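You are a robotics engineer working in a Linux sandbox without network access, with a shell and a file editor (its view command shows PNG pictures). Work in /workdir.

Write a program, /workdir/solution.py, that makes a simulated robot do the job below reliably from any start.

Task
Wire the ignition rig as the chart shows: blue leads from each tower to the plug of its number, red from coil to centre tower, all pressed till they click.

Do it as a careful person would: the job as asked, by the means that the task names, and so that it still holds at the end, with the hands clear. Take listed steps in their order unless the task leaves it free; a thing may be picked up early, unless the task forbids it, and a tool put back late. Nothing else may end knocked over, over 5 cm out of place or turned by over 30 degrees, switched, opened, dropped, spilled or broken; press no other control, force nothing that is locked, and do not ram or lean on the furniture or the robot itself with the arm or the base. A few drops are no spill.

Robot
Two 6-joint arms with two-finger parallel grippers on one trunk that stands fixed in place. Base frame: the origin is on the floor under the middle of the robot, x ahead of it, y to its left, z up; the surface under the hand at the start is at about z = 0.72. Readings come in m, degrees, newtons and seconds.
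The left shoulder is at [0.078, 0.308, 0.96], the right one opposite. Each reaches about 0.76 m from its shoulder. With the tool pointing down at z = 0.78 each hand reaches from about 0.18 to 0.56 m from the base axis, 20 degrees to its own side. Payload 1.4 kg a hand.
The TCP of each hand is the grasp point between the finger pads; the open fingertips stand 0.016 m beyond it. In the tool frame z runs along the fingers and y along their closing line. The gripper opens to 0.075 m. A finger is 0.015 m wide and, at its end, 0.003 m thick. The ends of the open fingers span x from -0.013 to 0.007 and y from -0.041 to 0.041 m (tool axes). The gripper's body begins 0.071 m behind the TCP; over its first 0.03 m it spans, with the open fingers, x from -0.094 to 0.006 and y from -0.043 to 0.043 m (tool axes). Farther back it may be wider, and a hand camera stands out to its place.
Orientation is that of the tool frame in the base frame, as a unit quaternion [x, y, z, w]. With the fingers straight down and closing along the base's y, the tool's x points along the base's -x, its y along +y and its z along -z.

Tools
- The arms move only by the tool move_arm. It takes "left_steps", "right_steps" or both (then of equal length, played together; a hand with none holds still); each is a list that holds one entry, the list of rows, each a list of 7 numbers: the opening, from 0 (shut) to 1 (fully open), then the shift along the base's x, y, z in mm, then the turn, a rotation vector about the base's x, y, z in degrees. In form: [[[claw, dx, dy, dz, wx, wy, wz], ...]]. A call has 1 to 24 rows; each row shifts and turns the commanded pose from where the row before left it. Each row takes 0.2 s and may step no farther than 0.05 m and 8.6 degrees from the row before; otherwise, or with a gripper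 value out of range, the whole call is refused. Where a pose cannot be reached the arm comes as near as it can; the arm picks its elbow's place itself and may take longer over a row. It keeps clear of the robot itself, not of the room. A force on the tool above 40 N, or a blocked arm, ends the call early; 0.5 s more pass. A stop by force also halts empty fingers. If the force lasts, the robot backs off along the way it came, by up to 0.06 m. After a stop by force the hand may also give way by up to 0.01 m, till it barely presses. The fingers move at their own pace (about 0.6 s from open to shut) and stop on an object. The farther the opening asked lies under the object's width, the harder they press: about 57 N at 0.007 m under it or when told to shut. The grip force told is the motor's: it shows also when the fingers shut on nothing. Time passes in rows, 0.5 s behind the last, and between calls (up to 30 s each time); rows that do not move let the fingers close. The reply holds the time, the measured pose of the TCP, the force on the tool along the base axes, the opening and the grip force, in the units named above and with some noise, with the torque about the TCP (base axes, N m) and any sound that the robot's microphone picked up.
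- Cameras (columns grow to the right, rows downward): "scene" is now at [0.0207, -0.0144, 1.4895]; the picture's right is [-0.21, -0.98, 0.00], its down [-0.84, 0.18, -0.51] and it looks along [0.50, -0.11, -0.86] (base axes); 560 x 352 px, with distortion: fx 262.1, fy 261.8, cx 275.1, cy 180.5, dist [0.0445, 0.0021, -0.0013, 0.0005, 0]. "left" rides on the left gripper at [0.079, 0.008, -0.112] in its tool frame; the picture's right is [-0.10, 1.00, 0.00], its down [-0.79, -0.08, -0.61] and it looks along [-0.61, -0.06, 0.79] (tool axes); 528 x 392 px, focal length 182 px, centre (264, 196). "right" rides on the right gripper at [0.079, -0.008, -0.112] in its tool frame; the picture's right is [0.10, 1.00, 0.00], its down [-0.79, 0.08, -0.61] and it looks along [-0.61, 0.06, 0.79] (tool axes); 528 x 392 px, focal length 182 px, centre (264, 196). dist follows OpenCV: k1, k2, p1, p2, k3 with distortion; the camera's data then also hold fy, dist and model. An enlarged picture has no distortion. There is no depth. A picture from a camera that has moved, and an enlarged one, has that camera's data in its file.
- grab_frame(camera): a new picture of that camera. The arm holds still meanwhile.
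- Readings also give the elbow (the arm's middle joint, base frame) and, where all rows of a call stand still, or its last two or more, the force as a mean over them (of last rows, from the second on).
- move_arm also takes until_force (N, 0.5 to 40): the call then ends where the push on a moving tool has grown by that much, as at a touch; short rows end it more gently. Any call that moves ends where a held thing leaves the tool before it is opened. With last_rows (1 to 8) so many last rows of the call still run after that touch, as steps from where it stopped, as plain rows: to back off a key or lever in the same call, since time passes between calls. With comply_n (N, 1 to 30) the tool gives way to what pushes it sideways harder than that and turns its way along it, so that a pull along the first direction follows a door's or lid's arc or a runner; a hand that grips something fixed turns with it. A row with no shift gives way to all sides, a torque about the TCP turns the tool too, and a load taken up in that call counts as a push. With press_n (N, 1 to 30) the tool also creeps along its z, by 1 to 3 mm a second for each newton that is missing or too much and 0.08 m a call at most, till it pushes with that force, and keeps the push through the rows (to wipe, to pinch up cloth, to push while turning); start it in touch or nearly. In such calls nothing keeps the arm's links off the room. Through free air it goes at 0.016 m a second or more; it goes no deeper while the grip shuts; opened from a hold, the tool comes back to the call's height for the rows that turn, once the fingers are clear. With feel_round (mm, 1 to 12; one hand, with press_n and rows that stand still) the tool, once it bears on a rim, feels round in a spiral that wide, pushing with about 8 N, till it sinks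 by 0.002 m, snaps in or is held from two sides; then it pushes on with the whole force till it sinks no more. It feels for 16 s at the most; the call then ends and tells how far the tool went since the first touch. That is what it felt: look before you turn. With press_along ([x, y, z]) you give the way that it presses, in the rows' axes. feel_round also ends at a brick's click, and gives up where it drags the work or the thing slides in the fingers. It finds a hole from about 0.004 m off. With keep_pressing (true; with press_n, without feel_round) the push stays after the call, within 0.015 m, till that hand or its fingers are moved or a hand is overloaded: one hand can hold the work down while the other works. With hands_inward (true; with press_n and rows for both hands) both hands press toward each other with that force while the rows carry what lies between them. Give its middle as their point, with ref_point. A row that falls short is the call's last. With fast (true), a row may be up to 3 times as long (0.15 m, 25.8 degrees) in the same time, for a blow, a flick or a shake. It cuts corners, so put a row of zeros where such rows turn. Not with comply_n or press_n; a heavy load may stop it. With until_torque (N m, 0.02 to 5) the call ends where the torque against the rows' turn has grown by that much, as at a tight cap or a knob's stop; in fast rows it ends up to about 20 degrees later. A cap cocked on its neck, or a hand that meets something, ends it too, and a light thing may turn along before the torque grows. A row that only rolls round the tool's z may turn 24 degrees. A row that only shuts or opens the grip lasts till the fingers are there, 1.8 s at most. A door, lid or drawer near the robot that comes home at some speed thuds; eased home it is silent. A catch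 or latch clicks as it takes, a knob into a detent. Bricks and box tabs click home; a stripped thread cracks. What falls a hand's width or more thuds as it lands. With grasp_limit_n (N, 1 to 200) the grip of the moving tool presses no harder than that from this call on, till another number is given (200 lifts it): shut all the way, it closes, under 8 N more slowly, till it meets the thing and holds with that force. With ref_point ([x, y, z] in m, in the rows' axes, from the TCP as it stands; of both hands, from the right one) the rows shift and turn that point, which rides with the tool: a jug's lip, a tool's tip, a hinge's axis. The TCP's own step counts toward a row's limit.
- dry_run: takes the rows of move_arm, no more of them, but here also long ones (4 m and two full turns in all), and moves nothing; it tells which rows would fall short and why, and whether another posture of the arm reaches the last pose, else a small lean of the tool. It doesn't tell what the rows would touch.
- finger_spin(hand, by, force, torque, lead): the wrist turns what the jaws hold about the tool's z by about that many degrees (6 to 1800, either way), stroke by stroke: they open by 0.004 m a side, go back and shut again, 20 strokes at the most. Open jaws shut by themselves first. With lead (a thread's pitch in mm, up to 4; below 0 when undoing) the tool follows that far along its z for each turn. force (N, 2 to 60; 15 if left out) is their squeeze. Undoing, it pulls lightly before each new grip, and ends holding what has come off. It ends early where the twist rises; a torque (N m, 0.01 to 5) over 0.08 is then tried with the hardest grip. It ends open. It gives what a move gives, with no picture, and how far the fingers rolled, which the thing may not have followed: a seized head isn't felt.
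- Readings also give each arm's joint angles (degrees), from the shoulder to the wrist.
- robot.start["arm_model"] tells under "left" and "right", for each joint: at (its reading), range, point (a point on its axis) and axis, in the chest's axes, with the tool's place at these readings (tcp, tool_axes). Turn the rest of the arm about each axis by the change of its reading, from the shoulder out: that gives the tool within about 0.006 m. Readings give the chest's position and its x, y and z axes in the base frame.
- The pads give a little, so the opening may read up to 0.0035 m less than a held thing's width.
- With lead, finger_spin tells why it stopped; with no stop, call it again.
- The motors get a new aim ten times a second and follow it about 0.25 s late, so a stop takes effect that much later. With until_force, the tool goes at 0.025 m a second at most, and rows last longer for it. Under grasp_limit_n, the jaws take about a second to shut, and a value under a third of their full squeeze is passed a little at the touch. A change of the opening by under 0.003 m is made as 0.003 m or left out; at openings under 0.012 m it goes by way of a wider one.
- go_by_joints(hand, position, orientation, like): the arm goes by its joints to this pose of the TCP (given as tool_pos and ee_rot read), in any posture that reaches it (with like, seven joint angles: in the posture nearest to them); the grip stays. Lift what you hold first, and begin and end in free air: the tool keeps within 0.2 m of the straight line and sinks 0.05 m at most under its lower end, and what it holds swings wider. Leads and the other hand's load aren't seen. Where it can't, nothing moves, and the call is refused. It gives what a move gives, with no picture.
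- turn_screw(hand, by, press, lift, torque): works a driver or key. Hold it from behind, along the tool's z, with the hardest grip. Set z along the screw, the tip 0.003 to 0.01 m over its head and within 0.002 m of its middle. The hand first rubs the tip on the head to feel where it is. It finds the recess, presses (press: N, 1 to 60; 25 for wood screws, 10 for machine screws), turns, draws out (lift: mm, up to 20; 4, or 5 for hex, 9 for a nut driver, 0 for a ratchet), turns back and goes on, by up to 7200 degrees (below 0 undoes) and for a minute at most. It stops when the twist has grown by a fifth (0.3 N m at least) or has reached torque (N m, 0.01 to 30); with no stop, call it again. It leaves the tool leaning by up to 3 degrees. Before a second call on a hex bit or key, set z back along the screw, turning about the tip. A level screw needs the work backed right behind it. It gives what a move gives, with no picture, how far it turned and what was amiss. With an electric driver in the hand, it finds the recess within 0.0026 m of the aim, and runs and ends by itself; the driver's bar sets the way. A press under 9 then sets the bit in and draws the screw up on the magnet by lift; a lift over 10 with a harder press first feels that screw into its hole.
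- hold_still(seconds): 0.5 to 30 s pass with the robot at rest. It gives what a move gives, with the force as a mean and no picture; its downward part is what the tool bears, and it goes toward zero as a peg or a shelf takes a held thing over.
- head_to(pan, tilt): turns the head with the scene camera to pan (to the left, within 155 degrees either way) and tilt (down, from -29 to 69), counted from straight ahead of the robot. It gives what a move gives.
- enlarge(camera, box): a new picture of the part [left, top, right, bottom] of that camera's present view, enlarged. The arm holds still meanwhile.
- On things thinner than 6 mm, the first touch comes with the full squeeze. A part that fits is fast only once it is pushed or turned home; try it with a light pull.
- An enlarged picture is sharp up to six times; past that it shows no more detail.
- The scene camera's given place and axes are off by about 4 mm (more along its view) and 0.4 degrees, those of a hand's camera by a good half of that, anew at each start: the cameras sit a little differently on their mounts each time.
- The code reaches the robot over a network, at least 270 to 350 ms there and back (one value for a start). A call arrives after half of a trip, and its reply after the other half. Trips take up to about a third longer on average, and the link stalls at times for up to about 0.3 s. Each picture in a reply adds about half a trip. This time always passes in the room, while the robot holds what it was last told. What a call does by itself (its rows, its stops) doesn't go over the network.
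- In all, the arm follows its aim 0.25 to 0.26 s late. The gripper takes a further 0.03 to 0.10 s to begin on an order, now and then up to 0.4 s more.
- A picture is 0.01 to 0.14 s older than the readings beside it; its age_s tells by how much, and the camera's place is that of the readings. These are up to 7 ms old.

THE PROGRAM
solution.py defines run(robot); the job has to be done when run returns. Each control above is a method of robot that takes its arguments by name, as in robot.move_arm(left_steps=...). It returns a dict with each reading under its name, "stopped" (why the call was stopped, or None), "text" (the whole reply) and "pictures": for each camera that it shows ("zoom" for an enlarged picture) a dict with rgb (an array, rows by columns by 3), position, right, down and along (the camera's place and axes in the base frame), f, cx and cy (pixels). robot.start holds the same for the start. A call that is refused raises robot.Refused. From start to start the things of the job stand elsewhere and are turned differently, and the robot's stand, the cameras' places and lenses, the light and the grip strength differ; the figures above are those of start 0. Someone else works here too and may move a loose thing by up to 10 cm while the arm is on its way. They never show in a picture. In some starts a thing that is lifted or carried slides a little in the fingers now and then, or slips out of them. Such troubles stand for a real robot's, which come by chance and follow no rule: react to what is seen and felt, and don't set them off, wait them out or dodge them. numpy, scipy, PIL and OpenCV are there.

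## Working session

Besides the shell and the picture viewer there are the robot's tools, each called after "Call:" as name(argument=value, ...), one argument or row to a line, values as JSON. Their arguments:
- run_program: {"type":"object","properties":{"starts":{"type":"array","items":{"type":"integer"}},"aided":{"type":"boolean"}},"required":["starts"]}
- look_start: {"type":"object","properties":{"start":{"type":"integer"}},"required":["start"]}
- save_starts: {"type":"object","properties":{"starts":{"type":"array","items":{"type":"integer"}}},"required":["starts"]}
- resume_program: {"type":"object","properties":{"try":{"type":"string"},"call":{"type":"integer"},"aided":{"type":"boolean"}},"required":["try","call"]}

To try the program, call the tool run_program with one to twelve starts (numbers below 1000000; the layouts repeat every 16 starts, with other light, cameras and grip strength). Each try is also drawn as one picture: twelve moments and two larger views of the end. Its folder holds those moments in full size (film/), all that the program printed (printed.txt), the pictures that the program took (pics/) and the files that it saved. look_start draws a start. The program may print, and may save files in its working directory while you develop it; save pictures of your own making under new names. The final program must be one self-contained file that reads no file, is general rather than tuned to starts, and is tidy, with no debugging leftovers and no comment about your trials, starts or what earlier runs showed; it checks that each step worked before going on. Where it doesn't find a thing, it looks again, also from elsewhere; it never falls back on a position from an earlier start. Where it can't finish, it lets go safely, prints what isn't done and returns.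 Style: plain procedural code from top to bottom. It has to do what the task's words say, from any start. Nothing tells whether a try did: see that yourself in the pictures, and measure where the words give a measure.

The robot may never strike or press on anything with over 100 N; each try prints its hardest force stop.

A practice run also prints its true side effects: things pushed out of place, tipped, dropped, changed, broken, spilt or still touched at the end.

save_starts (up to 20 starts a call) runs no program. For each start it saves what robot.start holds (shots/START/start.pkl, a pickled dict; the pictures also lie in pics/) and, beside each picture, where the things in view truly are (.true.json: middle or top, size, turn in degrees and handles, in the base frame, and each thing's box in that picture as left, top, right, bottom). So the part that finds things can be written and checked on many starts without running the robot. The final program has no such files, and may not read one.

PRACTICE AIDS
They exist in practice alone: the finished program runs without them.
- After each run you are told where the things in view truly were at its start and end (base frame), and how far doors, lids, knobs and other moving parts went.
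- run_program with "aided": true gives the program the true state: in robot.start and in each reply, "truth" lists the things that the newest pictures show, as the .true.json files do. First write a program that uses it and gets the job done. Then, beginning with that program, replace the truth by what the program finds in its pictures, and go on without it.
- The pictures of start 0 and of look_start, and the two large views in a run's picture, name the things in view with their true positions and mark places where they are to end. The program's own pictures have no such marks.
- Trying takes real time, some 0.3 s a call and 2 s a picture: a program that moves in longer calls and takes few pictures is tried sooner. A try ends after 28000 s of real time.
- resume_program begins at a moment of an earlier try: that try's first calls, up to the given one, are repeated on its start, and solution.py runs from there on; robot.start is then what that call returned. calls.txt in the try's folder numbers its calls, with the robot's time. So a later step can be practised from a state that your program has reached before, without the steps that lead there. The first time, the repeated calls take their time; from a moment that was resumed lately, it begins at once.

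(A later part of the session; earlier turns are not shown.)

```bash
cd /workdir && cat src/p7_plan.py src/p9_seat.py
```

```text
# ---------------------------------------------------------------- planning how the boots go in
# A grip is the tool's pose in the frame of the boot whose tail it holds.

GRIP_POINT = np.array([-0.0165, 0.0, -0.0045])
RELEASE_OPENING = 0.02
STIFFNESS = np.array([300.0, 300.0, 300.0, 11.0, 10.0, 9.0])  # of the joints, N m per radian
HEADINGS = np.radians(np.arange(-180, 180, 10))
LEANS, TILTS = (a.ravel() for a in np.meshgrid(np.radians(np.r_[-160:-60:20, -60:61:10, 80:181:20]), np.radians([-15, 0, 10, 20, 30])))
REGRIP_COST = 4.0
PAD = pose(np.eye(3), [-0.001, 0.0, 0.006])  # where the tail lies between the fingers
GRIPS = (pose(turn(0, LEANS) @ turn(1, -TILTS), GRIP_POINT - np.outer(0.003 * np.abs(TILTS) + 0.0017 * np.abs(np.sin(LEANS)), [1, 0, 0]))
         @ inverse(PAD))


def seated(name, angle):
    """Pose of a boot that is home in a socket, with its tail heading that way."""
    return frame(-UP, -heading(np.asarray(angle, float)), socket_place(name) + BARREL_BASE * UP)


def yielding(hand, q, point):
    """How far the joints must be aimed beyond q for each newton that a point of the tool is to push along x, y and z."""
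    T = forward(hand, q[..., None, :] + 1e-4 * np.eye(7, 6))
    places = dot(T[..., :3, :3], point[..., None, None, :]) + T[..., :3, 3]
    return (places[..., :6, :] - places[..., 6:, :]) / 1e-4 / STIFFNESS[:, None]


def pressing_costs(hand, T, point, width):
    """How awkward it is for a hand to press down with a point of its tool at the poses T."""
    q, point = joints_for(hand, T), np.broadcast_to(point, T.shape[:-2] + (3,))
    room = np.minimum(joint_room(hand, q), joint_room(hand, joints_for(hand, shifted(T, 0.04 * UP))))
    room = np.minimum(np.minimum(room, joint_room(hand, q - 25 * yielding(hand, q, point)[..., 2]) + 0.05), np.nan_to_num(q[..., 2]) - 0.38)
    good, cost = room > 0.06, np.full(room.shape, 99.0)
    if good.any():
        gaps = room_gaps(hand, q[good], width)
        body, fingers = gaps[:, 2 * len(FINGER_BALLS):].min(1), gaps[:, :2 * len(FINGER_BALLS)].min(1)
        strut = unit(point[good] + TCP_FROM_WRIST + [0, 0, 0.04])
        cost[good] = (12 * np.maximum(0.3 - room[good], 0) ** 2 + 12 * np.maximum(1.05 - q[good][:, 2], 0) ** 2
                      + 2.5 * (1 + dot(T[good][:, 2, :3], strut))
                      + 100 * np.maximum(0.025 - body, 0) + 250 * np.maximum(0.004 - fingers, 0)
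                      + 99 * ((body < 0.006) | (fingers < -0.002))
                      + 25 * np.maximum(0.008 - strand_gap(hand, q[good], width), 0))
    return cost


def seating_costs(hand, name, grips):
    """For each grip and heading of the tail, how awkward it is for the hand to put a boot into a socket."""
    boots = seated(name, HEADINGS)
    tail_gap = bench_distance(carry(boots, TAIL_END - np.outer([0, 0.012, 0.025], [1, 0, 0]))).min(1)
    slant = np.arccos(unit(PIN_TIP - (grips @ mount(hand))[:, :3, 3])[:, 2:])  # seen from straight above, the boot hides its pin
    return (pressing_costs(hand, boots @ grips[:, None], carry(inverse(grips), PIN_TIP)[:, None], RELEASE_OPENING)
            + 100 * np.maximum(0.014 - tail_gap, 0) + 99 * (tail_gap < 0.006)
            + 80 * np.maximum(0.6 - slant, 0) ** 2 + 15 * np.maximum(slant - 0.95, 0) ** 2)


def loop_shapes(names):
    """For each pair of tail headings, the curve that a lead's cable would roughly take, seen from above."""
    ways = heading(HEADINGS)[:, :2]
    a, b = (socket_place(name)[:2] - TAIL_END[0] * ways for name in names)
    t = np.linspace(0, 1, 25)[:, None]
    chord = (1 - t) ** 2 * (1 + 2 * t) * a[:, None, None] + t ** 2 * (3 - 2 * t) * b[:, None]
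    bulge = t * (1 - t) ** 2 * ways[:, None, None] + t ** 2 * (1 - t) * ways[:, None]
    size = np.full(chord.shape[:2] + (1, 1), 0.3)
    for _ in range(8):
        length = norm(np.diff(chord + size * bulge, axis=2)).sum(2)
        size = np.clip(size + 1.5 * (0.87 * CABLE_LENGTH - length)[..., None, None], 0.05, 1.2)
    return chord + size * bulge


def loop_costs(names):
    """For each pair of tail headings, how sharply the cable bends and how near it comes to free sockets and loose leads."""
    curves = loop_shapes(names)
    steps = np.diff(curves, axis=2)
    bends = np.arccos(np.clip(dot(unit(steps[:, :, 1:]), unit(steps[:, :, :-1])), -1, 1))
    cost = 0.004 * np.minimum(bends ** 2 / np.maximum(norm(steps[:, :, 1:]), 0.008), 150).sum(2)
    for name in SOCKETS:
        if name not in S.plugged:
            part = {names[0]: slice(8, None), names[1]: slice(-8)}.get(name, slice(None))
            nearest = norm(curves[:, :, part] - socket_place(name)[:2]).min(2)
            cost = cost + (0.8 if name in ("coil", "centre tower") else 2.0) * np.exp(-(nearest / 0.028) ** 2)
    loose = S.loose[np.abs(to_rig(S.loose)[:, 1]) > 0.16, :2]
    return cost + 0.2 * np.exp(-(cKDTree(loose).query(curves)[0] / 0.02) ** 2).sum(2).clip(max=5)


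def weigh_loops(plan):
    """Note what each course of the cable costs, with the loose leads lying as they do now."""
    leftward = socket_place(plan.names[1])[1] - socket_place(plan.names[0])[1]
    loop = loop_costs(plan.names)
    plan.loop = np.array([loop + 10 * max(leftward, 0), loop.T + 10 * max(-leftward, 0)])


def make_plan(names, colour):
    """Costs of all the ways to put in one lead, for both ways to share its sockets out between the hands."""
    plan = SimpleNamespace(names=names, colour=colour, shares=[dict(zip(SIDE, pair)) for pair in (names, names[::-1])])
    plan.clearings = plan.given_up = plan.regrips = plan.covered = 0
    plan.seating = {hand: np.array([seating_costs(hand, share[hand], GRIPS) for share in plan.shares]) for hand in SIDE}
    plan.failed = {name: np.zeros(len(HEADINGS)) for name in names}
    weigh_loops(plan)
    return plan


def off_heading(angle):
    """How far each of the headings is from an angle."""
    return np.abs((HEADINGS - angle + np.pi) % (2 * np.pi) - np.pi)


def tail_heading(B):
    return np.arctan2(-B[1, 0], -B[0, 0])


def hand_costs(plan, hand):
    """For each share and heading of the tail, the cost of a hand's part: with the grip that it has, and with a new one."""
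    costs = np.full((2, 2, len(HEADINGS)), 99.0)
    for k, share in enumerate(plan.shares):
        name = share[hand]
        if name in S.plugged:
            costs[0, k] *= (off_heading(tail_heading(S.plugged[name])) > 0.09) | (hand in S.held)
            continue
        if hand in S.held:
            costs[0, k] = plan.failed[name] + seating_costs(hand, name, inverse(S.held[hand])[None])[0]
        again = (REGRIP_COST + 1.5 * plan.regrips) * (hand in S.held)
        costs[1, k] = 0.5 * plan.failed[name] + plan.seating[hand][k].min(0) + again
    return costs


def heading_costs(plan):
    """Cost for each share and each pair of tail headings (left, right)."""
    return plan.loop + hand_costs(plan, "left").min(0)[:, :, None] + hand_costs(plan, "right").min(0)[:, None]


def best_seating(plan):
    """The cheapest way to go on: its cost, and for each hand the socket, the tail's heading and whether it must grip anew."""
    cost = heading_costs(plan)
    k, *ways = index = np.unravel_index(cost.argmin(), cost.shape)
    return SimpleNamespace(cost=cost.min(), index=index, sockets=plan.shares[k], angles=dict(zip(SIDE, HEADINGS[ways])),
                           anew=[hand for hand, way in zip(SIDE, ways) if hand in S.held and hand_costs(plan, hand)[:, k, way].argmin()])


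def grip_costs(plan, hand, most=REGRIP_COST):
    """For each of the grips that a hand may take, how much more than the best one it costs to go on with."""
    own = hand_costs(plan, hand)
    others = heading_costs(plan).min(2 if hand == "left" else 1) - own.min(0) + own[1] - plan.seating[hand].min(1)
    cost = (plan.seating[hand] + others[:, None]).min((0, 2)).reshape(len(set(TILTS)), -1)
    cost = np.minimum(cost - cost.min(), most)
    cost = (0.5 * cost + 0.5 * ndimage.uniform_filter(cost, 3, mode="nearest")).ravel() + 2 * (TILTS - 0.2) ** 2
    cost = cost + 0.7 * np.maximum(np.abs(LEANS) - 1.3, 0)
    return cost - cost.min()


# ---------------------------------------------------------------- pressing the boots in

PIN_LENGTH = PIN_TIP[2] - BARREL_BASE
HOVER = 0.022


def winding(T, toward):
    """By what angle a cable from the fingers toward a point misses the hand's body and the boot that they hold."""
    way = unit(((toward - T[..., :3, 3])[..., None, :] @ T[..., :3, :3])[..., 0, :])
    angles = np.radians(np.arange(50, 226, 12))
    return np.arccos((way[..., :1] * np.sin(angles) + way[..., 2:] * np.cos(angles)).max(-1).clip(-1, 1))


def cable_gaps(tools, boots):
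    """What the cable between two boots has to spare: in its length, and in keeping off the tools that hold them."""
    ends = [carry(B, TAIL_END - [0.03, 0, 0]) for B in boots]
    gaps = [CABLE_LENGTH - 0.1 - norm(ends[0] - ends[1])]
    for T, end in zip(tools, ends[::-1]):
        gaps.append(0.04 * (winding(T, end) - 0.7))
        gaps.append(0.5 * (sight_gap(*ends, carry(T, HAND_BALLS[:, :3]), HAND_BALLS[:, 3]) - 0.015 - 0.3 * gaps[0]))
    return gaps


def carrying(plan):
    """The gaps that the held boots and their cable need on a way."""
    def gaps(q):
        tools = [forward(hand, q[hand]) for hand in S.held]
        boots = [T @ held for T, held in zip(tools, S.held.values())]
        return ([bench_distance(carry(B, PIN_TIP)) - 0.025 for B in boots]
                + cable_gaps(tools, boots + [S.plugged[name] for name in plan.names if name in S.plugged]))
    return gaps


def strained():
    """Whether the cable pulls hard on the hands that hold its boots."""
    forces = [np.array(S.last[hand + "_force"]) for hand in S.held]
    return norm(forces[0] - forces[1]) > 28 if len(forces) == 2 else any(norm(force) > 18 for force in forces)


def over_socket(hand, name, angle, height):
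    """The tool's pose that has the pin's tip at a height over a socket."""
    return shifted(seated(name, angle), (PIN_LENGTH + height) * UP) @ inverse(S.held[hand])


def waiting_posture(hand, own, busy):
    """Where a hand can wait with its boot while the other works at the pose busy: cost and joint angles."""
    other, count = OTHER[hand], 6000
    shifts = S.random.normal(size=(count, 3)) * [0.08, 0.08, 0.05] + [0, 0.05 * SIDE[hand], 0.07]
    turns = S.random.normal(0, 0.45, (count, 3))
    T = pose(rotation(turns) @ own[:3, :3], own[:3, 3] + shifts)
    q, low = joints_for(hand, T), shifted(busy, -HOVER * UP)
    spare, *clear = cable_gaps([T, low], [T @ S.held[hand], low @ S.held[other]])
    cost = (2 * norm(shifts) + 0.4 * norm(turns) + 60 * np.maximum(0.025 - spare, 0) + 12 * np.maximum(spare - 0.05, 0)
            + 60 * np.maximum(0.012 - np.array(clear), 0).sum(0)
            + 20 * np.maximum(0.12 - np.minimum(joint_room(hand, q), np.nan_to_num(q[:, 2]) - 0.35), 0)
            + 60 * np.maximum(0.05 - bench_distance(carry(T @ S.held[hand], PIN_TIP)), 0))
    index = np.argsort(cost)[:900]
    index = index[cost[index] < 20]
    if not len(index):
        return np.inf, np.full(6, np.nan)
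    q, cost = q[index], cost[index]
    gaps = [room_gaps(hand, q, 0.01).min(1), strand_gap(hand, q, 0.01) + 0.015]
    for way in (busy, shifted(busy, -(HOVER + PIN_LENGTH) * UP), backed(shifted(busy, -HOVER * UP), 0.04)):
        posture = joints_for(other, way)
        if not np.isnan(posture).any():
            gaps.append(arms_gap(hand, q, 0.01, posture, RELEASE_OPENING))
    gap = np.min(gaps, 0)
    cost = cost + 80 * np.maximum(0.04 - gap, 0) + 99 * (gap < 0.01)
    return cost.min(), q[cost.argmin()]


def bear(hand, point, aim, upright, forces):
    """Aim the soft joints so that a point of the tool exerts the forces, one to a row. Gives the new aim."""
    q = joints_for(hand, pose(upright, carry(read_pose(hand), point) - upright @ point))
    goals = forward(hand, q + np.asarray(forces) @ yielding(hand, q, point).T)
    if np.isnan(goals).any():
        return aim
    rows = 1 + int(norm(rotvec(goals[0, :3, :3] @ aim[:3, :3].T)) / 0.05)
    stopped = play({hand: list(between(aim, goals[0], np.arange(1, rows + 1) / rows)) + list(goals[1:])}, aim)
    return read_pose(hand) if stopped else goals[-1]


def pushing(force, rocking=0.0):
    """The forces of a push straight down; a sideways force that goes round once frees a pin that sticks."""
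    return np.vstack([np.zeros(3), rocking * heading(np.linspace(0, 2 * np.pi, 7 if rocking else 0)), np.zeros((2, 3))]) - force * UP


def push_to_click(hand, point, aim, forces, limit):
    """Push harder step by step, till the click or till the force read passes the limit, and ease off. Gives whether it came."""
    clicks, start, upright = S.clicks, carry(read_pose(hand), point), read_pose(hand)[:3, :3]
    for force in forces:
        aim = bear(hand, point, aim, upright, pushing(force, 2.0 * (force > 12)))
        gone = carry(read_pose(hand), point) - start
        say('   push', force, (gone * 1000).round(1), F(hand).round())
        if S.clicks > clicks or S.last["stopped"] or norm(S.last[hand + "_force"]) > limit or norm(gone[:2]) > 0.006 + 0.0004 * force:
            break
    bear(hand, point, aim, upright, pushing(0))
    return S.clicks > clicks


def pull_out(hand, name):
    """Draw the held boot up and clear of a socket, pulling harder while it sticks. Gives whether it came."""
    aim, tip, force = read_pose(hand), carry(S.held[hand], PIN_TIP), 0
    upright, height = aim[:3, :3], (carry(tool(hand), tip) - socket_place(name))[2]
    for _ in range(20):
        before, pops = height, S.pops
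        aim = bear(hand, tip, aim, upright, pushing(-force))
        height = (carry(tool(hand), tip) - socket_place(name))[2]
        say('   pull', force, round(1000 * height, 1), F(hand).round(), opening(hand))
        if height > 0.0008 * force - 0.003 or not holds_boot(hand):
            break
        force = 5 if S.pops > pops or height > before + 0.012 else min(force + 4, 38)
    bear(hand, tip, aim, upright, pushing(0))
    return holds_boot(hand) and height > -0.003 and not glide({hand: shifted(tool(hand), 0.03 * UP)}, 0.05)


def inched(hand, point, shifts):
    """Poses (as read) that shift a point of the tool by shoulder and elbow alone, as the soft wrist sticks in small moves."""
    now = read_pose(hand)
    q = np.tile(np.nan_to_num(joints_for(hand, now)), (len(shifts), 1))
    return forward(hand, reach_for(hand, q, carry(now, point) + shifts, point))


def inch(hand, point, shift):
    return play({hand: inched(hand, point, np.outer(eased(1 + int(norm(shift) / 0.005)), shift))})


def pin_view(hand, hole):
    return look(hand, np.vstack([hole, carry(tool(hand) @ S.held[hand], np.array([PIN_TIP, TAIL_END, BOOT_TOP]))]), 0.017)


def sight_pin(hand, colour, hole, reach):
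    """Find the held boot's pin anew, and a socket's hole in the same picture. Gives the hole, or None."""
    view = pin_view(hand, hole)
    shift, share = centre_pin(view, colour, tool(hand) @ S.held[hand])
    B = shifted(tool(hand) @ S.held[hand], shift * (share > 0.55))
    S.held[hand] = inverse(tool(hand)) @ B
    found, score = find_hole(view, hole, reach, [B])
    keep('pin', view, B, found)
    say('   pin', ((carry(B, PIN_TIP) - found) * 1000).round(1), 'read', ((carry(B, PIN_TIP) - hole) * 1000).round(1), round(score, 2), round(share, 2))
    return found if score > 0.3 else None


def pin_miss(view, B, hole):
    """By how much a pin that has been set down missed the hole, or None where its tip has gone in behind the near rim."""
    found, score = find_hole(view, hole, 0.007, [B])
    tip, centre = carry(B, PIN_TIP), found if score > 0.3 else hole
    sight = unit(tip - view.T[:3, 3])
    miss, ahead = tip - centre - sight * (tip - centre)[2] / sight[2], unit(sight * [1, 1, 0])
    beyond, aside = -dot(miss, ahead), norm(np.cross(miss, ahead))
    rim = centre - 0.0041 * ahead + np.outer([-0.0006, 0, 0.0006], np.cross(UP, ahead))
    on_rim = sample(colours(view)["yellow"], project(view, rim)).mean() > 0.5
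    hidden = sample(colours(view)["yellow"], project(view, tip + 0.0007 * unit(B[:3, 2] - sight * dot(sight, B[:3, 2])))) < 0.5
    lined_up = beyond > (0.002 if hidden else 0.003) and aside < 0.002
    sunk = (tip - hole)[2] < -0.0075 and hidden and (lined_up or score < 0.3)
    keep('pin', view, B, found)
    say('   land u %.1f v %.1f z %.1f' % (1000 * dot(miss, ahead), 1000 * np.cross(ahead, miss)[2], 1000 * (tip - centre)[2]), round(score, 2), 'brass %.1f' % (not hidden), ((tip - hole) * 1000).round(1), 'rim' * int(on_rim), 'cover %.0f' % (100 * cable_over(view, hole, B)))
    return None if norm((tip - hole)[:2]) < 0.0065 and (sunk or (lined_up and not on_rim)) else miss


def enter(hand, name, plan):
    """Steer the held pin over a socket and set it down, till it goes in. Gives the hole's place and the arm's aim, or None."""
    hole, seen, landings = socket_place(name), False, 0
    bias = 0.001 * unit((camera_now(hand)[:3, 3] - hole) * [1, 1, 0])
    for step in range(20):
        found = sight_pin(hand, plan.colour, hole, 0.006 if seen else 0.012)
        if found is not None:
            hole, seen = found, True
        if landings == 6 or (step >= 2 and not seen) or not holds_boot(hand):
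            break
        tip = carry(S.held[hand], PIN_TIP)
        way = hole + bias - carry(tool(hand), tip)
        if seen and way[2] > -0.012 and norm(way[:2]) < 0.0035:
            path = inched(hand, tip, np.vstack([way * [1, 1, 0.3], way * [1, 1, 0.7], way, way - 0.003 * UP]))
            if play({hand: path}):
                break
            upright = path[-1][:3, :3]
            aim = bear(hand, tip, path[-1], upright, np.vstack([np.outer([-2, -4], UP), pushing(min(7 + 1.5 * landings, 11), 1.5)]))
            view, B = pin_view(hand, hole), tool(hand) @ S.held[hand]
            miss, covered = pin_miss(view, B, hole), cable_over(view, hole, B) > 0.035 * 1.5 ** plan.covered
            if miss is None and not covered:
                return hole, aim
            bear(hand, tip, aim, upright, pushing(0))
            if covered:
                say('COVERED')
                plan.covered += 1
                break
            bias, landings = bias - 0.3 * miss / max(norm(miss) / 0.003, 1), landings + 1
            way = np.maximum(hole - carry(tool(hand), tip), 0) * UP + 0.002 * UP
        if inch(hand, tip, way + 0.007 * UP):
            break
    return None


def shut_empty(hand):
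    """Shut the fingers on nothing, drawing farther back as long as they catch something. They stay open otherwise."""
    for _ in range(2):
        if opening(hand) > 0.002:
            set_grip(hand, 0.0)
        if opening(hand) < 0.002:
            return True
        say('   caught', opening(hand))
        let_go(hand, TAKE_OPENING, 0.03)
    return False


def pressing_pose(hand, name, B):
    """The best way to set a corner of the shut fingertips on a boot's top: its cost, the tool's pose and the corner."""
    leans, tilts = (a.ravel() for a in np.meshgrid(np.radians([-30, -15, 0, 15, 30]), np.radians([12, 20, 30])))
    R = seated(name, HEADINGS)[:, None, :3, :3] @ turn(0, leans) @ turn(1, -tilts)
    corners = np.broadcast_to(np.c_[0 * leans + 0.004, 0.0025 * np.sign(leans), 0 * leans + 0.016], R.shape[:-1])
    T = pose(R, carry(B, BOOT_TOP) - dot(R, corners[..., None, :]))
    q = np.nan_to_num(joints_for(hand, T))
    gap = arms_gap(hand, q, 0.0, joints(OTHER[hand]), opening(OTHER[hand]))
    cost = (pressing_costs(hand, T, corners, 0.0) + 5 * leans ** 2 + 0.5 * norm(q - joints(hand)) + 80 * np.maximum(0.035 - gap, 0)
            + S.random.uniform(0, 0.3, gap.shape))
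    return cost.min(), T.reshape(-1, 4, 4)[cost.argmin()], corners.reshape(-1, 3)[cost.argmin()]


def press_home(hand, name, colour, B):
    """Press a boot that stands in its socket home with the shut fingertips.

    Gives whether it clicked, or None where the boot is not there.
    """
    cost, T, corner = pressing_pose(hand, name, B)
    say('press', name, round(cost, 1))
    shut_empty(hand)
    if cost > 50 or not travel({hand: joints_for(hand, shifted(T, 0.035 * UP))}, 0.1) or not shut_empty(hand):
        return False
    glide({hand: shifted(T, 0.015 * UP)}, 0.05)
    clicked = False
    for step in range(8):
        views = boot_views(hand, B, 0.016)
        spread = np.array([0.002 if step else 0.004] * 2 + [0.002, 0.06, 0.06, 0.15])
        found, shares, _ = fit_boot(views, colour, B, spread, spread)
        keep('hand', views, found)
        if shares.max() < 0.25 and max(find_hole(view, socket_place(name), 0.007)[1] for view in views) > 0.45:
            say('   top gone', shares.round(2))
            clicked = None
            break
        if shares[0] > 0.17:
            sight = found[:3, 3] - views[0].T[:3, 3]
            B = shifted(found, sight * (B[2, 3] - found[2, 3]) / sight[2])
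        way = carry(B, BOOT_TOP) - carry(tool(hand), corner)
        say('   top', shares.round(2), (-way * 1000).round(1))
        if way[2] > -0.009 and norm(way[:2]) < 0.002 + 0.0004 * step:
            path = inched(hand, corner, np.outer(eased(4), way - 0.004 * UP))
            clicked = not play({hand: path}) and push_to_click(hand, corner, path[-1], (6, 11, 16, 20, 24, 27, 30, 33, 36), 37)
            break
        if inch(hand, corner, way + max(-way[2] - 0.008, 0.005) * UP):
            break
    glide({hand: shifted(T, 0.035 * UP)}, 0.06)
    return clicked


def insert(hand, name, angle, plan):
    """Put the held boot's pin into a socket and press till it clicks. Gives whether it did."""
    for _ in range(2):
        T, clicks = over_socket(hand, name, angle, HOVER), S.clicks
        if glide({hand: T}, 0.05) or not holds_boot(hand) or strained():
            return False
        settle(hand, T, carry(S.held[hand], PIN_TIP), 0.005, 2)
        say('   hover', np.degrees(rotvec(tool(hand)[:3, :3] @ T[:3, :3].T)).round(1), F(hand).round(), 'q3 %.0f' % np.degrees(joints(hand)[2]))
        hole, aim = enter(hand, name, plan) or (None, None)
        say('ENTER', aim is not None)
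        if aim is not None:
            tip = carry(S.held[hand], PIN_TIP)
            clicked = push_to_click(hand, tip, aim, (11, 15, 19, 22), 28) or S.clicks > clicks
            offset = carry(tool(hand), tip) - hole
            say('   eased', clicked, (offset * 1000).round(1), F(hand).round())
            if clicked or (offset[2] < -0.0065 and norm(offset[:2]) < 0.0075):
                let_go(hand, RELEASE_OPENING, 0.06)
                B = shifted(seated(name, angle), max(PIN_LENGTH + offset[2], 0.003) * UP)
                for _ in range(3):
                    if clicked is False:
                        clicked = press_home(hand, name, plan.colour, B)
                if clicked is False:
                    draw_out([hand], name, plan.colour, shifted(seated(name, angle), 0.003 * UP))
                return bool(clicked)
        if not pull_out(hand, name) or not measure_grip(hand, plan.colour, 0.0012) or aim is None:
            break
    return False


def approach(plan, best):
    """Bring one held boot over its socket; the other hand, if it holds one too, waits nearby. Gives the hand and whether it got there."""
    hover = {hand: over_socket(hand, best.sockets[hand], best.angles[hand], HOVER) for hand in S.held}
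    first = {hand: 0.4 * hand_costs(plan, hand)[0, best.index[0], way] for hand, way in zip(SIDE, best.index[1:])}
    for hand in best.anew:
        hover[hand] = shifted(seated(best.sockets[hand], best.angles[hand]), 0.07 * UP) @ GRIPS[grip_costs(plan, hand).argmin()]
    stops = S.stops
    for most_lack in (0.005, 0.007, 0.012, 0.02) if len(S.held) == 2 else (0.02,):
        hand, goals = next(iter(S.held)), {}
        if len(S.held) == 2:
            waits = {hand: waiting_posture(hand, hover[hand], hover[OTHER[hand]]) for hand in SIDE}
            hand = max(SIDE, key=lambda hand: (hand not in best.anew, waits[hand][0] + first[hand]))
            goals[OTHER[hand]] = waits[OTHER[hand]][1]
            first[hand] -= 2
            say('waits', {h: round(w[0], 1) for h, w in waits.items()})
        goals[hand] = joints_for(hand, shifted(hover[hand], 0.015 * UP))
        arrived = travel(goals, 0.12, carrying(plan), most_lack)
        if arrived or S.stops > stops:
            break
    return hand, arrived


def seat_boot(plan):
    """Press in one of the held boots, or let go of one where both are held too awkwardly."""
    best = best_seating(plan)
    share, angles = best.sockets, best.angles
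    if len(best.anew) == 2:
        say('both anew')
        let_go(S.random.choice(best.anew), TAKE_OPENING, STAND_OFF)
        return
    hand, arrived = approach(plan, best)
    name, covered = share[hand], plan.covered
    say('seat', hand, name, {h: np.degrees(t).round() for h, t in angles.items()}, 'cost %.1f' % best.cost, np.degrees(rotvec(S.held[hand][:3, :3].T)).round())
    if arrived and not strained() and holds_boot(hand) and measure_grip(hand, plan.colour, 0.0012):
        cost = heading_costs(plan)
        if cost[best.index] > cost.min() + 2 or hand in best_seating(plan).anew:
            return
        if insert(hand, name, angles[hand], plan):
            S.plugged[name], plan.regrips, plan.covered = seated(name, angles[hand]), 0, 0
            rest(hand)
            return
    say('seat failed', arrived, strained(), [F(h).round() for h in S.held])
    apart = off_heading(angles[hand])
    plan.failed[name] += 1 + 4 * (apart < 0.9) if plan.covered > covered else 3 + 5 * (apart < 0.4)
    if hand not in S.held:
        rest(hand)
    elif strained() and (not retrace() or strained()):
        let_go(hand, TAKE_OPENING, STAND_OFF)


def go_to_tail(hands, name, B):
    """Bring one of the hands near the tail of a boot that is in a socket. Gives that hand and its grip, or None."""
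    k, costs = off_heading(tail_heading(B)).argmin(), {}
    for hand in hands:
        costs[hand] = seating_costs(hand, name, GRIPS)[:, k] + S.random.uniform(0, 0.7, len(GRIPS))
        for distance in (0.0, 0.04) if OTHER[hand] in S.held else ():
            q = np.nan_to_num(joints_for(hand, backed(B @ GRIPS, distance)))
            costs[hand] += 80 * np.maximum(0.035 - arms_gap(hand, q, RELEASE_OPENING, joints(OTHER[hand]), 0.01), 0)
    hand = min(hands, key=lambda hand: costs[hand].min())
    grip, S.claw[hand] = GRIPS[costs[hand].argmin()], RELEASE_OPENING
    if OTHER[hand] not in S.held:
        rest(OTHER[hand])
    return (hand, grip) if costs[hand].min() < 50 and travel({hand: joints_for(hand, backed(B @ grip, 0.04))}) else None


def draw_out(hands, name, colour, B):
    """Take a boot that is in a socket by its tail, which may have swung round, and draw it out. Gives whether it came."""
    for attempt in range(3):
        hand, grip = go_to_tail(hands, name, B) or (None, None)
        if hand is None:
            continue
        views = boot_views(hand, B, 0.025)
        seen = likely_boots(views, colour, B @ pose(turn(2, HEADINGS), np.zeros(3)), 1)[0]
        swung, B = norm(rotvec(seen[:3, :3] @ B[:3, :3].T)), seen
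        keep('hand', views, B); say('   swung %.0f' % np.degrees(swung))
        if swung > 0.4 and attempt < 2:
            continue
        for distance in (0.025, 0.012, 0.0):
            spread = np.array([0.003, 0.003, 0.002, 0.02, 0.02, 0.15])
            B, shares, _ = fit_boot(boot_views(hand, B, 0.018), colour, B, spread, spread)
            say('   seated', shares.round(2))
            glide({hand: backed(B @ grip, distance)}, 0.04)
            settle(hand, backed(B @ grip, distance), tolerance=0.0015)
        set_grip(hand, 0.0)
        S.held[hand], pops = inverse(tool(hand)) @ B, S.pops
        if holds_boot(hand) and pull_out(hand, name):
            S.pops = max(pops, S.pops - 1)
            measure_grip(hand, colour, 0.002)
            return True
        let_go(hand, RELEASE_OPENING)
    return False


def unplug(name, colour):
    """Take a seated boot out again."""
    B = S.plugged.pop(name)
    if not draw_out(list(SIDE), name, colour, B):
        S.plugged[name] = B
```

```bash
cd /workdir && cat src/p8_air.py
```

```text
# ---------------------------------------------------------------- taking the boots of a hanging lead

TAKE_OPENING = 0.04
PINCH_OPENING = 0.03
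STAND_OFF = 0.07
HANG = CABLE_LENGTH + 0.02


def hang_line(holder, q):
    """Top and bottom of the space in which a lead may hang from a hand."""
    top = forward(holder, q)[..., :3, 3]
    return top, top - HANG * UP


def hanging(holder):
    """The gaps that a lead hanging from a hand needs on a way."""
    def gaps(q):
        top, bottom = hang_line(holder, q[holder])
        return (np.minimum(bench_distance(bottom), trunk_distance(bottom)) - 0.04,
                sight_gap(top - 0.03 * UP, bottom, *body_balls(holder, q[holder])) - 0.075,
                sight_gap(top, bottom, *arm_balls(OTHER[holder], q[OTHER[holder]], FULL_OPENING)) - 0.09)
    return gaps


def well_inside(points):
    """The nearest places that are far enough from the table's edges and the chart for a lead to fall there."""
    return carry(rig_pose(), np.clip(to_rig(points), [-0.03, -0.18, 0], [0.11, 0.28, 9]))


def off_table(points):
    return norm(points - well_inside(points))


def draw_to(hand, goal, speed, **options):
    """Bring a hand that holds a lead to about a place, as straight as the arm allows."""
    now = joints(hand)
    q = now + S.random.normal(0, 0.4, (300, 6)) * [0, 0, 0, 1, 0.5, 0.5] - (goal - tool(hand)[:3, 3])[2] * np.array([0, 1.2, 0.3, 0, 0, 0])
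    q = reach_for(hand, q, goal + S.random.normal(0, 0.025, (300, 3)))
    cost = (10 * norm(forward(hand, q)[:, :3, 3] - goal) + 0.3 * norm(q - now)
            + 20 * np.maximum(0.15 - np.minimum(joint_room(hand, q), q[:, 2] - 0.35), 0)
            + 50 * np.maximum(0.04 - room_gaps(hand, q, 0.0).min(-1), 0))
    return travel({hand: q[cost.argmin()]}, speed, lambda q: (), **options)


def hoist(hand):
    """Draw a held lead up until it hangs free. Gives False, and puts it back, where it is caught on something."""
    rest(OTHER[hand])
    mishaps, start = S.pops + S.stops, tool(hand)[:3, 3]
    care = {"until_force": min(20 + 6 * len(S.missed), 39)} if S.plugged or on_rig(start) else {}
    draw_to(hand, well_inside(np.r_[start[:2], 1.1]), 0.07, **care)
    if S.pops + S.stops == mishaps:
        return True
    S.missed.append(start)
    retrace()
    return False


def holding_cost(hand, T, q):
    """How poor a place and posture are for holding a lead up."""
    return 10 * off_table(T[:, :3, 3]) + 15 * np.maximum(0.2 - np.minimum(joint_room(hand, q), np.nan_to_num(q[:, 2]) - 0.35), 0)


def holding_places(hand, count, y, spread):
    """Random places between the arms at which to hold a lead up, some of them high, and what their height costs."""
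    higher = 0.22 * S.random.random(count) ** 2.5
    places = [0.43, y, 1.24 if hand in S.held else 1.19] + S.random.normal(size=(count, 3)) * spread + np.outer(higher, UP)
    return places, 3 * higher


def holding_poses(hand, count):
    """Random poses in which a hand holds a lead up between the arms and leaves room for the other hand."""
    s = SIDE[hand]
    yaw, pitch = s * S.random.uniform(-1.7, 0.2, count), S.random.uniform(-0.2, 1.0, count)
    R = turn(2, yaw) @ turn(1, np.pi / 2 + pitch) @ turn(2, S.random.uniform(-2.0, 2.0, count))
    places, cost = holding_places(hand, count, 0.03 * s, [0.05, 0.06, 0.02])
    T = pose(R, places)
    q = joints_for(hand, T)
    cost = cost + holding_cost(hand, T, q) + 12 * np.maximum((1.27 if hand in S.held else 1.2) - T[:, 2, 3], 0)
    if hand in S.held:  # a cable that leaves the tail upward may fall across the gripper
        cost = cost + 4 * np.maximum(-(T @ S.held[hand])[:, 2, 0] - 0.2, 0) + 2 * np.maximum(0.25 - pitch, 0)
    else:
        cost = cost + 3 * np.maximum(np.abs(R[:, 2, 0]) - 0.15, 0) + 0.5 * np.abs(yaw + 1.1 * s) + np.abs(pitch - 0.35)
    return T[cost < 3], q[cost < 3], cost[cost < 3]


def present(hand, lower_side=None):
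    """Hold a lead up, with the given direction of the tool pointing down as far as it can, or else in any new way."""
    T, q, cost = holding_poses(hand, 6000)
    if lower_side is None:
        cost = cost + 1.5 * np.cos(norm(rotvec(T[:, :3, :3] @ tool(hand)[:3, :3].T))) + 0.5 * S.random.normal(size=6) @ q.T
    else:
        cost = cost + 2 * T[:, 2, :3] @ lower_side + 0.5 * np.abs(q[:, 4] - np.pi / 2)
    return len(q) and travel({hand: q[cost.argmin()]}, 0.12, hanging(hand))


def views_of_lead(holder, middle):
    """Pictures of a hanging lead from the free hand's camera, at places far apart, and from the scene camera."""
    hand = OTHER[holder]
    S.claw[hand] = FULL_OPENING
    ends = middle + 0.13 * np.vstack([np.eye(3), -np.eye(3)])
    options = viewing_poses(hand, middle, 0.34, 0.44, (-0.3, 0.5), 14000)
    options = options[sight_gap(middle + 0.05 * UP, middle - 0.15 * UP, *arm_balls(hand, options, FULL_OPENING)) > 0.15]
    eyes = (forward(hand, options) @ mount(hand))[:, :3, 3]
    hidden = sight_gap(eyes, middle, *arm_balls(holder, joints(holder), 0.01)) < 0.03
    sides = unit(eyes - middle)
    visited, views = [unit(camera_now("scene")[:3, 3] - middle)], []
    for _ in range(6):
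        if len(views) == 3 or not len(options):
            break
        novelty = np.min([norm(sides - side) for side in visited], 0).clip(max=0.8)
        k = (novelty - 0.1 * norm(options - joints(hand)) - 0.4 * hidden).argmax()
        visited.append(sides[k])
        if travel({hand: options[k]}, extra=hanging(holder)):
            views.append(look(hand, ends, 0.04))
    return views[::-1] + [look("scene", ends, 0.04)]


def own_length(views, colour, line, known):
    """How much of a line at least two pictures show as cable, apart from points that are known already."""
    seen = sum((sample(colours(view)[colour], project(view, line)) > 0.3)
               & (norm(project(view, line)[:, None] - project(view, known)).min(1) > 0.008 * view.scale) for view in views)
    return STEP * np.sum(seen >= 2)


def scan_lead(holder, colour, drop):
    """Look at the hanging lead, whose ends are about that far down.

    Gives its free boots, points all over it, and whether other leads hang on it.
    """
    top = tool(holder)[:3, 3]
    held = tool(holder) @ S.held[holder] if holder in S.held else None
    views = views_of_lead(holder, (top if held is None else carry(held, [-0.07, 0, 0])) - drop * UP)
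    keep('air', views, holder, colour)
    if len(views) < 3:
        return [], top[None], False

    def around(points):
        near = (norm(points[..., :2] - top[:2]) < 0.22) & (points[..., 2] < top[2] + 0.12) & (points[..., 2] > 0.87)
        near[near] = bench_distance(points[near]) > 0.025
        return near

    def free(points):
        return around(points) & (True if held is None else norm(points - carry(held, PIN_MIDDLE)) > 0.025)

    boots = [boot for boot in find_boots(views, colour, free) if held is None or norm(boot.pose[:3, 3] - held[:3, 3]) > 0.035]
    lines = [line[around(line)] for line in [boot.line for boot in boots] + trace_cables(views, colour, around)]
    lengths = [own_length(views, colour, line, np.vstack([top] + lines[:k])) for k, line in enumerate(lines)]
    lines = [line for k, line in enumerate(lines) if k < len(boots) or lengths[k] > 0.4 * STEP * len(line)]
    other_colour = "red" if colour == "blue" else "blue"
    tangled = (len(boots) > (2 if held is None else 1) or sum(sorted(lengths)[-2:]) > 1.5 * CABLE_LENGTH
               or any(len(boot.line) > 16 for boot in find_boots(views, other_colour, free)))
    if held is not None:
        tangled |= any(norm(boot.line - carry(held, TAIL_END)).min() + norm(np.diff(boot.line[::5], axis=0)).sum() > CABLE_LENGTH + 0.08
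                       for boot in boots)
    say('scan', [(round(b.share, 2), 6 * len(b.line) - 6) for b in boots], [int(1000 * l) for l in lengths if l], 'tangled' * int(tangled))
    pins = [carry(boot.pose, np.outer([-0.3, 0.3, 1], PIN_TIP)) for boot in boots]
    return [boot.pose for boot in boots], np.vstack([top] + lines + pins), tangled


def lead_gap(hand, q, points):
    """Gap between an arm with its fingers ready and points of a lead, for each of several cases."""
    centres, radii = arm_balls(hand, q, TAKE_OPENING)
    square = dot(centres, centres)[:, :, None] + dot(points, points)[:, None] - 2 * centres @ np.swapaxes(points, 1, 2)
    return (np.sqrt(np.maximum(square, 0)) - radii[:, None]).min((1, 2))


def hanging_twist(B):
    """The heading at which a cable would end up that leaves a boot's tail and bends straight down."""
    tail = -B[..., :3, 0]
    axis = np.cross(tail, -UP)
    pin = (rotation(unit(axis) * np.arccos(-tail[..., 2:].clip(-1, 1))) @ B[..., :3, 2:3])[..., 0]
    return np.arctan2(pin[..., 1], pin[..., 0])


def holder_moves(holder):
    """Ways to move the holding hand: joint angles, how the lead would move, the cost, and whether that is a guess."""
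    T, count = tool(holder), 4000
    yaws = S.random.uniform(-2.2, 2.2, count)
    places, cost = holding_places(holder, count, 0.0, [0.06, 0.09, 0.03])
    level = pose(turn(2, yaws) @ T[:3, :3], places)
    q = joints_for(holder, level)
    cost = cost + holding_cost(holder, level, q) + 0.1 * np.abs(yaws)
    usable = np.flatnonzero(cost < 3)[:550]
    tilted, tilted_q, tilted_cost = (part[:400] for part in holding_poses(holder, count))
    moves = tilted @ inverse(T)
    if holder in S.held:
        twist = hanging_twist(tilted @ S.held[holder]) - hanging_twist(T @ S.held[holder])
        root = carry(S.held[holder], [-0.07, 0, 0])
        moves = pose(turn(2, twist), carry(tilted, root)) @ pose(np.eye(3), -carry(T, root))
    return (np.vstack([q[usable], tilted_q]), np.vstack([level[usable] @ inverse(T), moves]),
            np.r_[cost[usable], 0.5 * tilted_cost + 1.6 + 1.5 * (1 - moves[:, 2, 2])],
            np.arange(len(usable) + len(moves)) >= len(usable))


def snag_costs(takes, points):
    """For each pose of the tool, how much of a lead lies where the fingers pass as they come in and shut."""
    x, y, z = np.moveaxis(carry(inverse(takes), points), -1, 0)
    within = np.minimum(0.021 - z, np.minimum(0.011 - x, x + 0.012 + 0.65 * (0.016 - z)))
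    aside = 7 * np.clip((np.abs(y) - 0.005) / 0.008, 0, 1)
    threaded = 12 * np.clip(-(z + 0.004) / 0.008, 0, 1) * np.clip((x + 0.022) / 0.02, 0, 1)
    return (np.clip(within / 0.006, 0, 1) * np.maximum(aside, threaded) * (np.abs(y) < TAKE_OPENING / 2 + 0.015)).max(1)


def cheapest(cost, count, jitter):
    """Indices of so many of the low costs, picked a little at random."""
    return np.unravel_index(np.argsort(cost + S.random.uniform(0, jitter, cost.shape), None)[:count], cost.shape)


def choose_take(holder, boots, points, grip_cost, guess_cost):
    """The cheapest way for the free hand to get one of the boots, with a move of the holding hand."""
    hand = OTHER[holder]
    q, moves, move_cost, guessed = holder_moves(holder)
    move_cost, best = move_cost + guess_cost * guessed, SimpleNamespace(cost=np.inf, guessed=False)
    for B in boots:
        takes = moves[:, None] @ B @ GRIPS
        near, far = joints_for(hand, takes), joints_for(hand, backed(takes, STAND_OFF))
        room = np.minimum(np.minimum(joint_room(hand, near), joint_room(hand, far) + 0.08), np.nan_to_num(near[..., 2]) - 0.4)
        behind = -carry(inverse(B @ GRIPS), points.mean(0))[:, 2]
        cost = (move_cost[:, None] + grip_cost + snag_costs(B @ GRIPS, points)
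                + 30 * np.maximum(0.3 - room, 0) ** 2 + 99 * (room < 0.1)
                + 25 * np.maximum((0.97 if holder in S.held else 1.11) - takes[..., 2, 3], 0) + 10 * off_table(takes[..., :3, 3])
                + (20 * np.maximum(behind - 0.02, 0) + 3 * np.maximum(takes[..., 2, 2] - 0.3, 0)) * (holder not in S.held))
        m, g = cheapest(cost, 1200, 3.0)
        cost, others = cost[m, g], carry(moves[m], points[norm(points - carry(B, GRIP_POINT)) > 0.035])
        for postures in np.nan_to_num([near[m, g], far[m, g]]):
            gap = np.minimum(arms_gap(hand, postures, TAKE_OPENING, q[m], 0.01), room_gaps(hand, postures, TAKE_OPENING).min(1))
            cost = cost + 60 * np.maximum(0.04 - gap, 0) + 99 * (gap < 0.018) + 100 * np.maximum(0.018 - lead_gap(hand, postures, others), 0)
        k = cost.argmin()
        if cost[k] < best.cost:
            best = SimpleNamespace(cost=cost[k], boot=B, index=g[k], guessed=guessed[m[k]],
                                   goals={holder: q[m[k]], hand: far[m[k], g[k]]})
    return best


def refit_boot(views, colour, start, spread, trust):
    """Fit a boot from a start and, if little of its outline is found, from starts rolled about its pin and its tail."""
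    found, shares, _ = fit_boot(views, colour, start, spread, trust)
    if shares[0] < 0.7:
        for twist in ([0, 0, 0.6], [0, 0, -0.6], [0.35, 0, 0], [-0.35, 0, 0]):
            other, other_shares, _ = fit_boot(views, colour, found @ pose(rotation(twist), np.zeros(3)), spread, trust)
            if other_shares.sum() > shares.sum() + 0.08:
                found, shares = other, other_shares
    return found, shares


def follow_boot(hand, colour, B, doubt):
    """Look at a hanging boot that should be near the pose B until it is found at rest. Gives its pose or None."""
    still = False
    for _ in range(5):
        views = boot_views(hand, B, 0.012 + 2 * doubt)
        spread = np.r_[[doubt] * 3, [0.06 + 10 * doubt] * 3]
        tries = S.random.normal(size=(4000, 6)) * spread
        start = likely_boots(views, colour, B @ pose(rotation(tries[:, 3:]), tries[:, :3]), 1)[0] if doubt > 0.004 else B
        found, shares = refit_boot(views, colour, start, np.minimum(spread, [0.003] * 3 + [0.15] * 3), 1.5 * spread)
        keep('hand', views, found); d = inverse(B) @ found
        say('   follow', shares.round(2), (d[:3, 3] * 1000).round(1), np.degrees(rotvec(d[:3, :3])).round())
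        if shares.max() > 0.4 and shares[0] > 0.2:
            moved = norm(carry(found, GRIP_POINT) - carry(B, GRIP_POINT))
            if moved < 0.002 or (still and moved < 0.004):
                return found
            B, doubt, still = found, np.clip(moved / 2, 0.003, 0.008), True
        else:
            doubt = min(1.5 * doubt, 0.015)
    return None


def holds_boot(hand):
    return 0.0072 < opening(hand) < 0.0135


def holds_firmly(hand):
    """Whether the fingers have a boot's tail, and not just its thin end, about which it would pivot."""
    return holds_boot(hand) and opening(hand) > 0.009


def measure_grip(hand, colour, doubt):
    """Find anew how the boot sits in the fingers. Gives whether the pictures showed it there."""
    views = boot_views(hand, tool(hand) @ S.held[hand], 0.012)
    spread = np.array([doubt, doubt, doubt, 0.2, 0.12, 0.08])
    found, shares, _ = fit_boot(views, colour, tool(hand) @ S.held[hand], spread, spread, GRIP_POINT)
    keep('hand', views, found); d = inverse(tool(hand) @ S.held[hand]) @ found
    say('   grip', hand, shares.round(2), ((carry(d, GRIP_POINT) - GRIP_POINT) * 1000).round(1), np.degrees(rotvec(d[:3, :3])).round())
    if shares[0] > 0.35:
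        S.held[hand] = inverse(tool(hand)) @ found
    return shares[0] > 0.35


def let_go(hand, width, distance=0.05):
    """Open the fingers and draw them back."""
    S.held.pop(hand, None)
    set_grip(hand, width)
    T = tool(hand)
    for way in (backed(T, distance), shifted(backed(T, distance / 2), distance / 2 * UP), backed(T, distance / 2)):
        if joint_room(hand, joints_for(hand, way)) > 0:
            return not glide({hand: way}, 0.08)
    return False


def close_in(hand, colour, B, grip, doubt):
    """Bring the fingers round a boot in the air, looking again on the way, and shut them. Gives the boot's pose or None."""
    for distance in (0.03, 0.0):
        B = follow_boot(hand, colour, B, doubt)
        if B is None or glide({hand: backed(B @ grip, distance)}, 0.06):
            return None
        settle(hand, backed(B @ grip, distance), tolerance=0.002 if distance else 0.001)
        doubt = 0.003
    set_grip(hand, 0.0)
    say('closed', opening(hand))
    return B


def shifted_grip(hand, grip):
    """The grip moved along the tail, away from the barrel or the cable that the fingers have shut on."""
    return shifted(grip, [-0.003, 0, 0]) if opening(hand) > 0.01 else backed(shifted(grip, [0.002, 0, 0]), -0.002)


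def shut_on_tail(hand, colour, B, grip):
    """Open the fingers that stand round a boot's tail and shut them on it, up to three times. Gives the boot's pose."""
    for _ in range(3):
        set_grip(hand, PINCH_OPENING)
        found = follow_boot(hand, colour, B, 0.004)
        B = B if found is None else found
        say('   tail', found is not None, ((B @ grip - tool(hand))[:3, 3] * 1000).round(1))
        glide({hand: B @ grip}, 0.04)
        settle(hand, B @ grip)
        set_grip(hand, 0.0)
        say('closed', opening(hand))
        if holds_firmly(hand):
            break
        grip = shifted_grip(hand, grip)
    return B


def confirm_grip(hand, colour, B, doubt):
    """Note a boot as held. Gives whether the opening and the pictures bear that out."""
    S.held[hand] = inverse(tool(hand)) @ B
    return holds_boot(hand) and measure_grip(hand, colour, doubt)


def hand_over(giver):
    """Bring the cable down in front of the hand that has its boot, so that it cannot fall across that hand, and let go of it."""
    taker, now, count = OTHER[giver], joints(giver), 1000
    T = tool(taker)
    span = max(norm(tool(giver)[:3, 3] - T[:3, 3]), 0.07)
    places = T[:3, 3] + min(span, 0.1) * unit(T[:3, 2] + S.random.normal(0, 0.6, (count, 3)))
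    q = reach_for(giver, now + S.random.normal(0, 0.3, (count, 6)) * [0, 0, 0, 1, 1, 1], places)
    top, bottom = hang_line(giver, q)
    gap = np.minimum(arms_gap(giver, q, TAKE_OPENING, joints(taker), 0.01), room_gaps(giver, q, TAKE_OPENING).min(1))
    cost = (25 * np.maximum(0.14 - sight_gap(top, bottom, *body_balls(taker, joints(taker))), 0) + 15 * np.maximum(top[:, 2] - T[2, 3], 0)
            + 25 * np.maximum(0.08 - sight_gap(top - 0.03 * UP, bottom, *body_balls(giver, q)), 0) + 0.7 * norm(q - now) + 100 * norm(top - places)
            + 100 * np.maximum(0.035 - gap, 0) + 20 * np.maximum(0.12 - np.minimum(joint_room(giver, q), q[:, 2] - 0.35), 0) + 10 * off_table(top))
    before = tool(giver)[:3, 3]
    ok = travel({giver: q[cost.argmin()]}, 0.08, lambda q: [3 * (span + 0.003 - norm(forward(giver, q[giver])[:, :3, 3] - T[:3, 3]))], 0.01)
    say('hand over', ok, 'cost %.1f' % cost.min(), carry(inverse(T), before).round(2), carry(inverse(T), tool(giver)[:3, 3]).round(2), (tool(giver) - T)[2, 3].round(2))
    rest_of_lead = carry(inverse(T), tool(giver)[:3, 3] - 0.05 * UP)
    let_go(giver, TAKE_OPENING, STAND_OFF)
    for most_lack in (0.005, 0.02):
        away = travel({giver: S.rest[giver]}, extra=hanging(taker), most_lack=most_lack)
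        if present(taker, unit(unit(rest_of_lead) - S.held[taker][:3, 0])) and away:
            break


def lies_in_the_way(names, held_lead):
    """Whether a loose cable lies between two sockets, where a lead would trap it. Its places are noted."""
    course = np.linspace(*map(socket_place, names), 12) - 0.02 * UP
    view = look("scene", course, 0.09)
    pixels = np.vstack([loose_pixels(view, colour, np.vstack([S.strands, held_lead])) for colour in ("blue", "red")])
    apart = norm(pixels[:, None] - project(view, course)) / view.scale
    near = apart.min(1) < 0.04
    length = STEP * len(np.unique(np.floor(pixels[near] / view.scale / STEP), axis=0))
    keep('way', view, pixels, near); say('in the way', round(length, 3))
    S.in_the_way = course[apart.argmin(1)[near & (length > 0.09)]]
    return length > 0.09


def take_boot(holder, plan):
    """Get the free hand a boot of the lead that hangs from the holder. Gives what went wrong, or None."""
    hand = OTHER[holder]
    grip_cost, missed, drop = grip_costs(plan, hand), 0.0, 0.19 if holder in S.held else 0.08
    for attempt in range(8):
        if not (holds_boot(holder) if holder in S.held else holds_cable(holder)):
            return "lost"
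        boots, points, tangled = scan_lead(holder, plan.colour, drop)
        drop = np.clip(0.72 * (points[0, 2] - points[:, 2].min()), 0.16 if holder in S.held else 0.07, 0.22)
        if tangled:
            S.tangles += 1
            return "tangled"
        if plan.clearings < 2 and len(open_jobs()) > 1 and lies_in_the_way(plan.names, points):
            plan.clearings += 1
            return "in the way"
        take = choose_take(holder, boots, points, grip_cost + missed, 0.7 * attempt)
        say('take cost %.1f' % take.cost, *([take.guessed, np.degrees([LEANS[take.index], TILTS[take.index]]).round()] if take.cost < 99 else []))
        if take.cost > 4.5 + 1.5 * take.guessed + (0.9 + 0.4 * take.guessed) * attempt + 2 * plan.given_up:
            present(holder)
            continue
        if take.guessed:
            travel({holder: take.goals[holder]}, 0.12, hanging(holder))
            continue
        B, carried = inverse(tool(holder)) @ take.boot, carry(inverse(tool(holder)), points)
        S.claw[hand] = TAKE_OPENING
        if not travel(take.goals, 0.12, lambda q: [lead_gap(hand, q[hand], carry(forward(holder, q[holder]), carried)) - 0.04]):
            continue
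        wait(1.5)
        B = close_in(hand, plan.colour, tool(holder) @ B, GRIPS[take.index], 0.008)
        if B is not None and opening(hand) > 0.004 and not holds_firmly(hand):
            B = shut_on_tail(hand, plan.colour, B, shifted_grip(hand, GRIPS[take.index]))
        if B is not None and confirm_grip(hand, plan.colour, B, 0.002):
            say('plan cost %.1f' % heading_costs(plan).min())
            if holder not in S.held:
                hand_over(holder)
            return None
        missed = missed + 1.2 * np.exp(-((LEANS - LEANS[take.index]) / 0.35) ** 2)
        let_go(hand, TAKE_OPENING, STAND_OFF)
        retrace()
    plan.given_up += 1
    return "no grip"


def lay_down(hand):
    """Lay the hanging lead out on the table beside the rig, where the fewest cables are, and let go of it."""
    rest(OTHER[hand])
    count = 8000
    way, right = rig_pose()[:3, 0], S.random.random(count) < 0.3
    y = np.where(right, S.random.uniform(-0.215, -0.2, count), S.random.uniform(0.22, 0.3, count))
    middle = carry(rig_pose(), np.c_[S.random.normal(0.05, 0.015, count), y, 0 * y + TABLE_Z + 0.045])
    T = frame(S.random.normal(0, 0.45, (count, 3)) - UP, S.random.normal(size=(count, 3)), middle - 0.08 * way)
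    high = shifted(T, 0.29 * UP + 0.17 * way)
    q, above = joints_for(hand, T), joints_for(hand, high)
    room = np.minimum(np.minimum(joint_room(hand, q), joint_room(hand, above)), np.nan_to_num(q[:, 2]) - 0.35)
    index = np.flatnonzero(room > 0.05)[:600]
    if len(index):
        q, above = q[index], above[index]
        gap = np.minimum(room_gaps(hand, q, TAKE_OPENING).min(1), strand_gap(hand, q, TAKE_OPENING))
        apart = to_rig(np.vstack([S.loose, S.strands]))[:, :2] - to_rig(middle[index])[:, None, :2]
        crowd = np.exp(-dot(apart / [0.15, 0.05], apart / [0.15, 0.05])).sum(1)
        cost = 0.3 * norm(above - joints(hand)) + 100 * np.maximum(0.025 - gap, 0) + 2 * crowd / (crowd.max() + 10) + 4 * right[index]
        for k in np.argsort(cost)[:20:5]:
            say('lay down', to_rig(middle[index[k]]).round(2), crowd[k].round(), crowd.max().round())
            draw_to(hand, np.r_[high[index[k], :2, 3], tool(hand)[2, 3]], 0.1)
            if travel({hand: above[k]}, 0.1, lambda q: ()) and travel({hand: q[k]}, 0.07, lambda q: ()):
                break
    let_go(hand, TAKE_OPENING, STAND_OFF)
    rest(hand)
```

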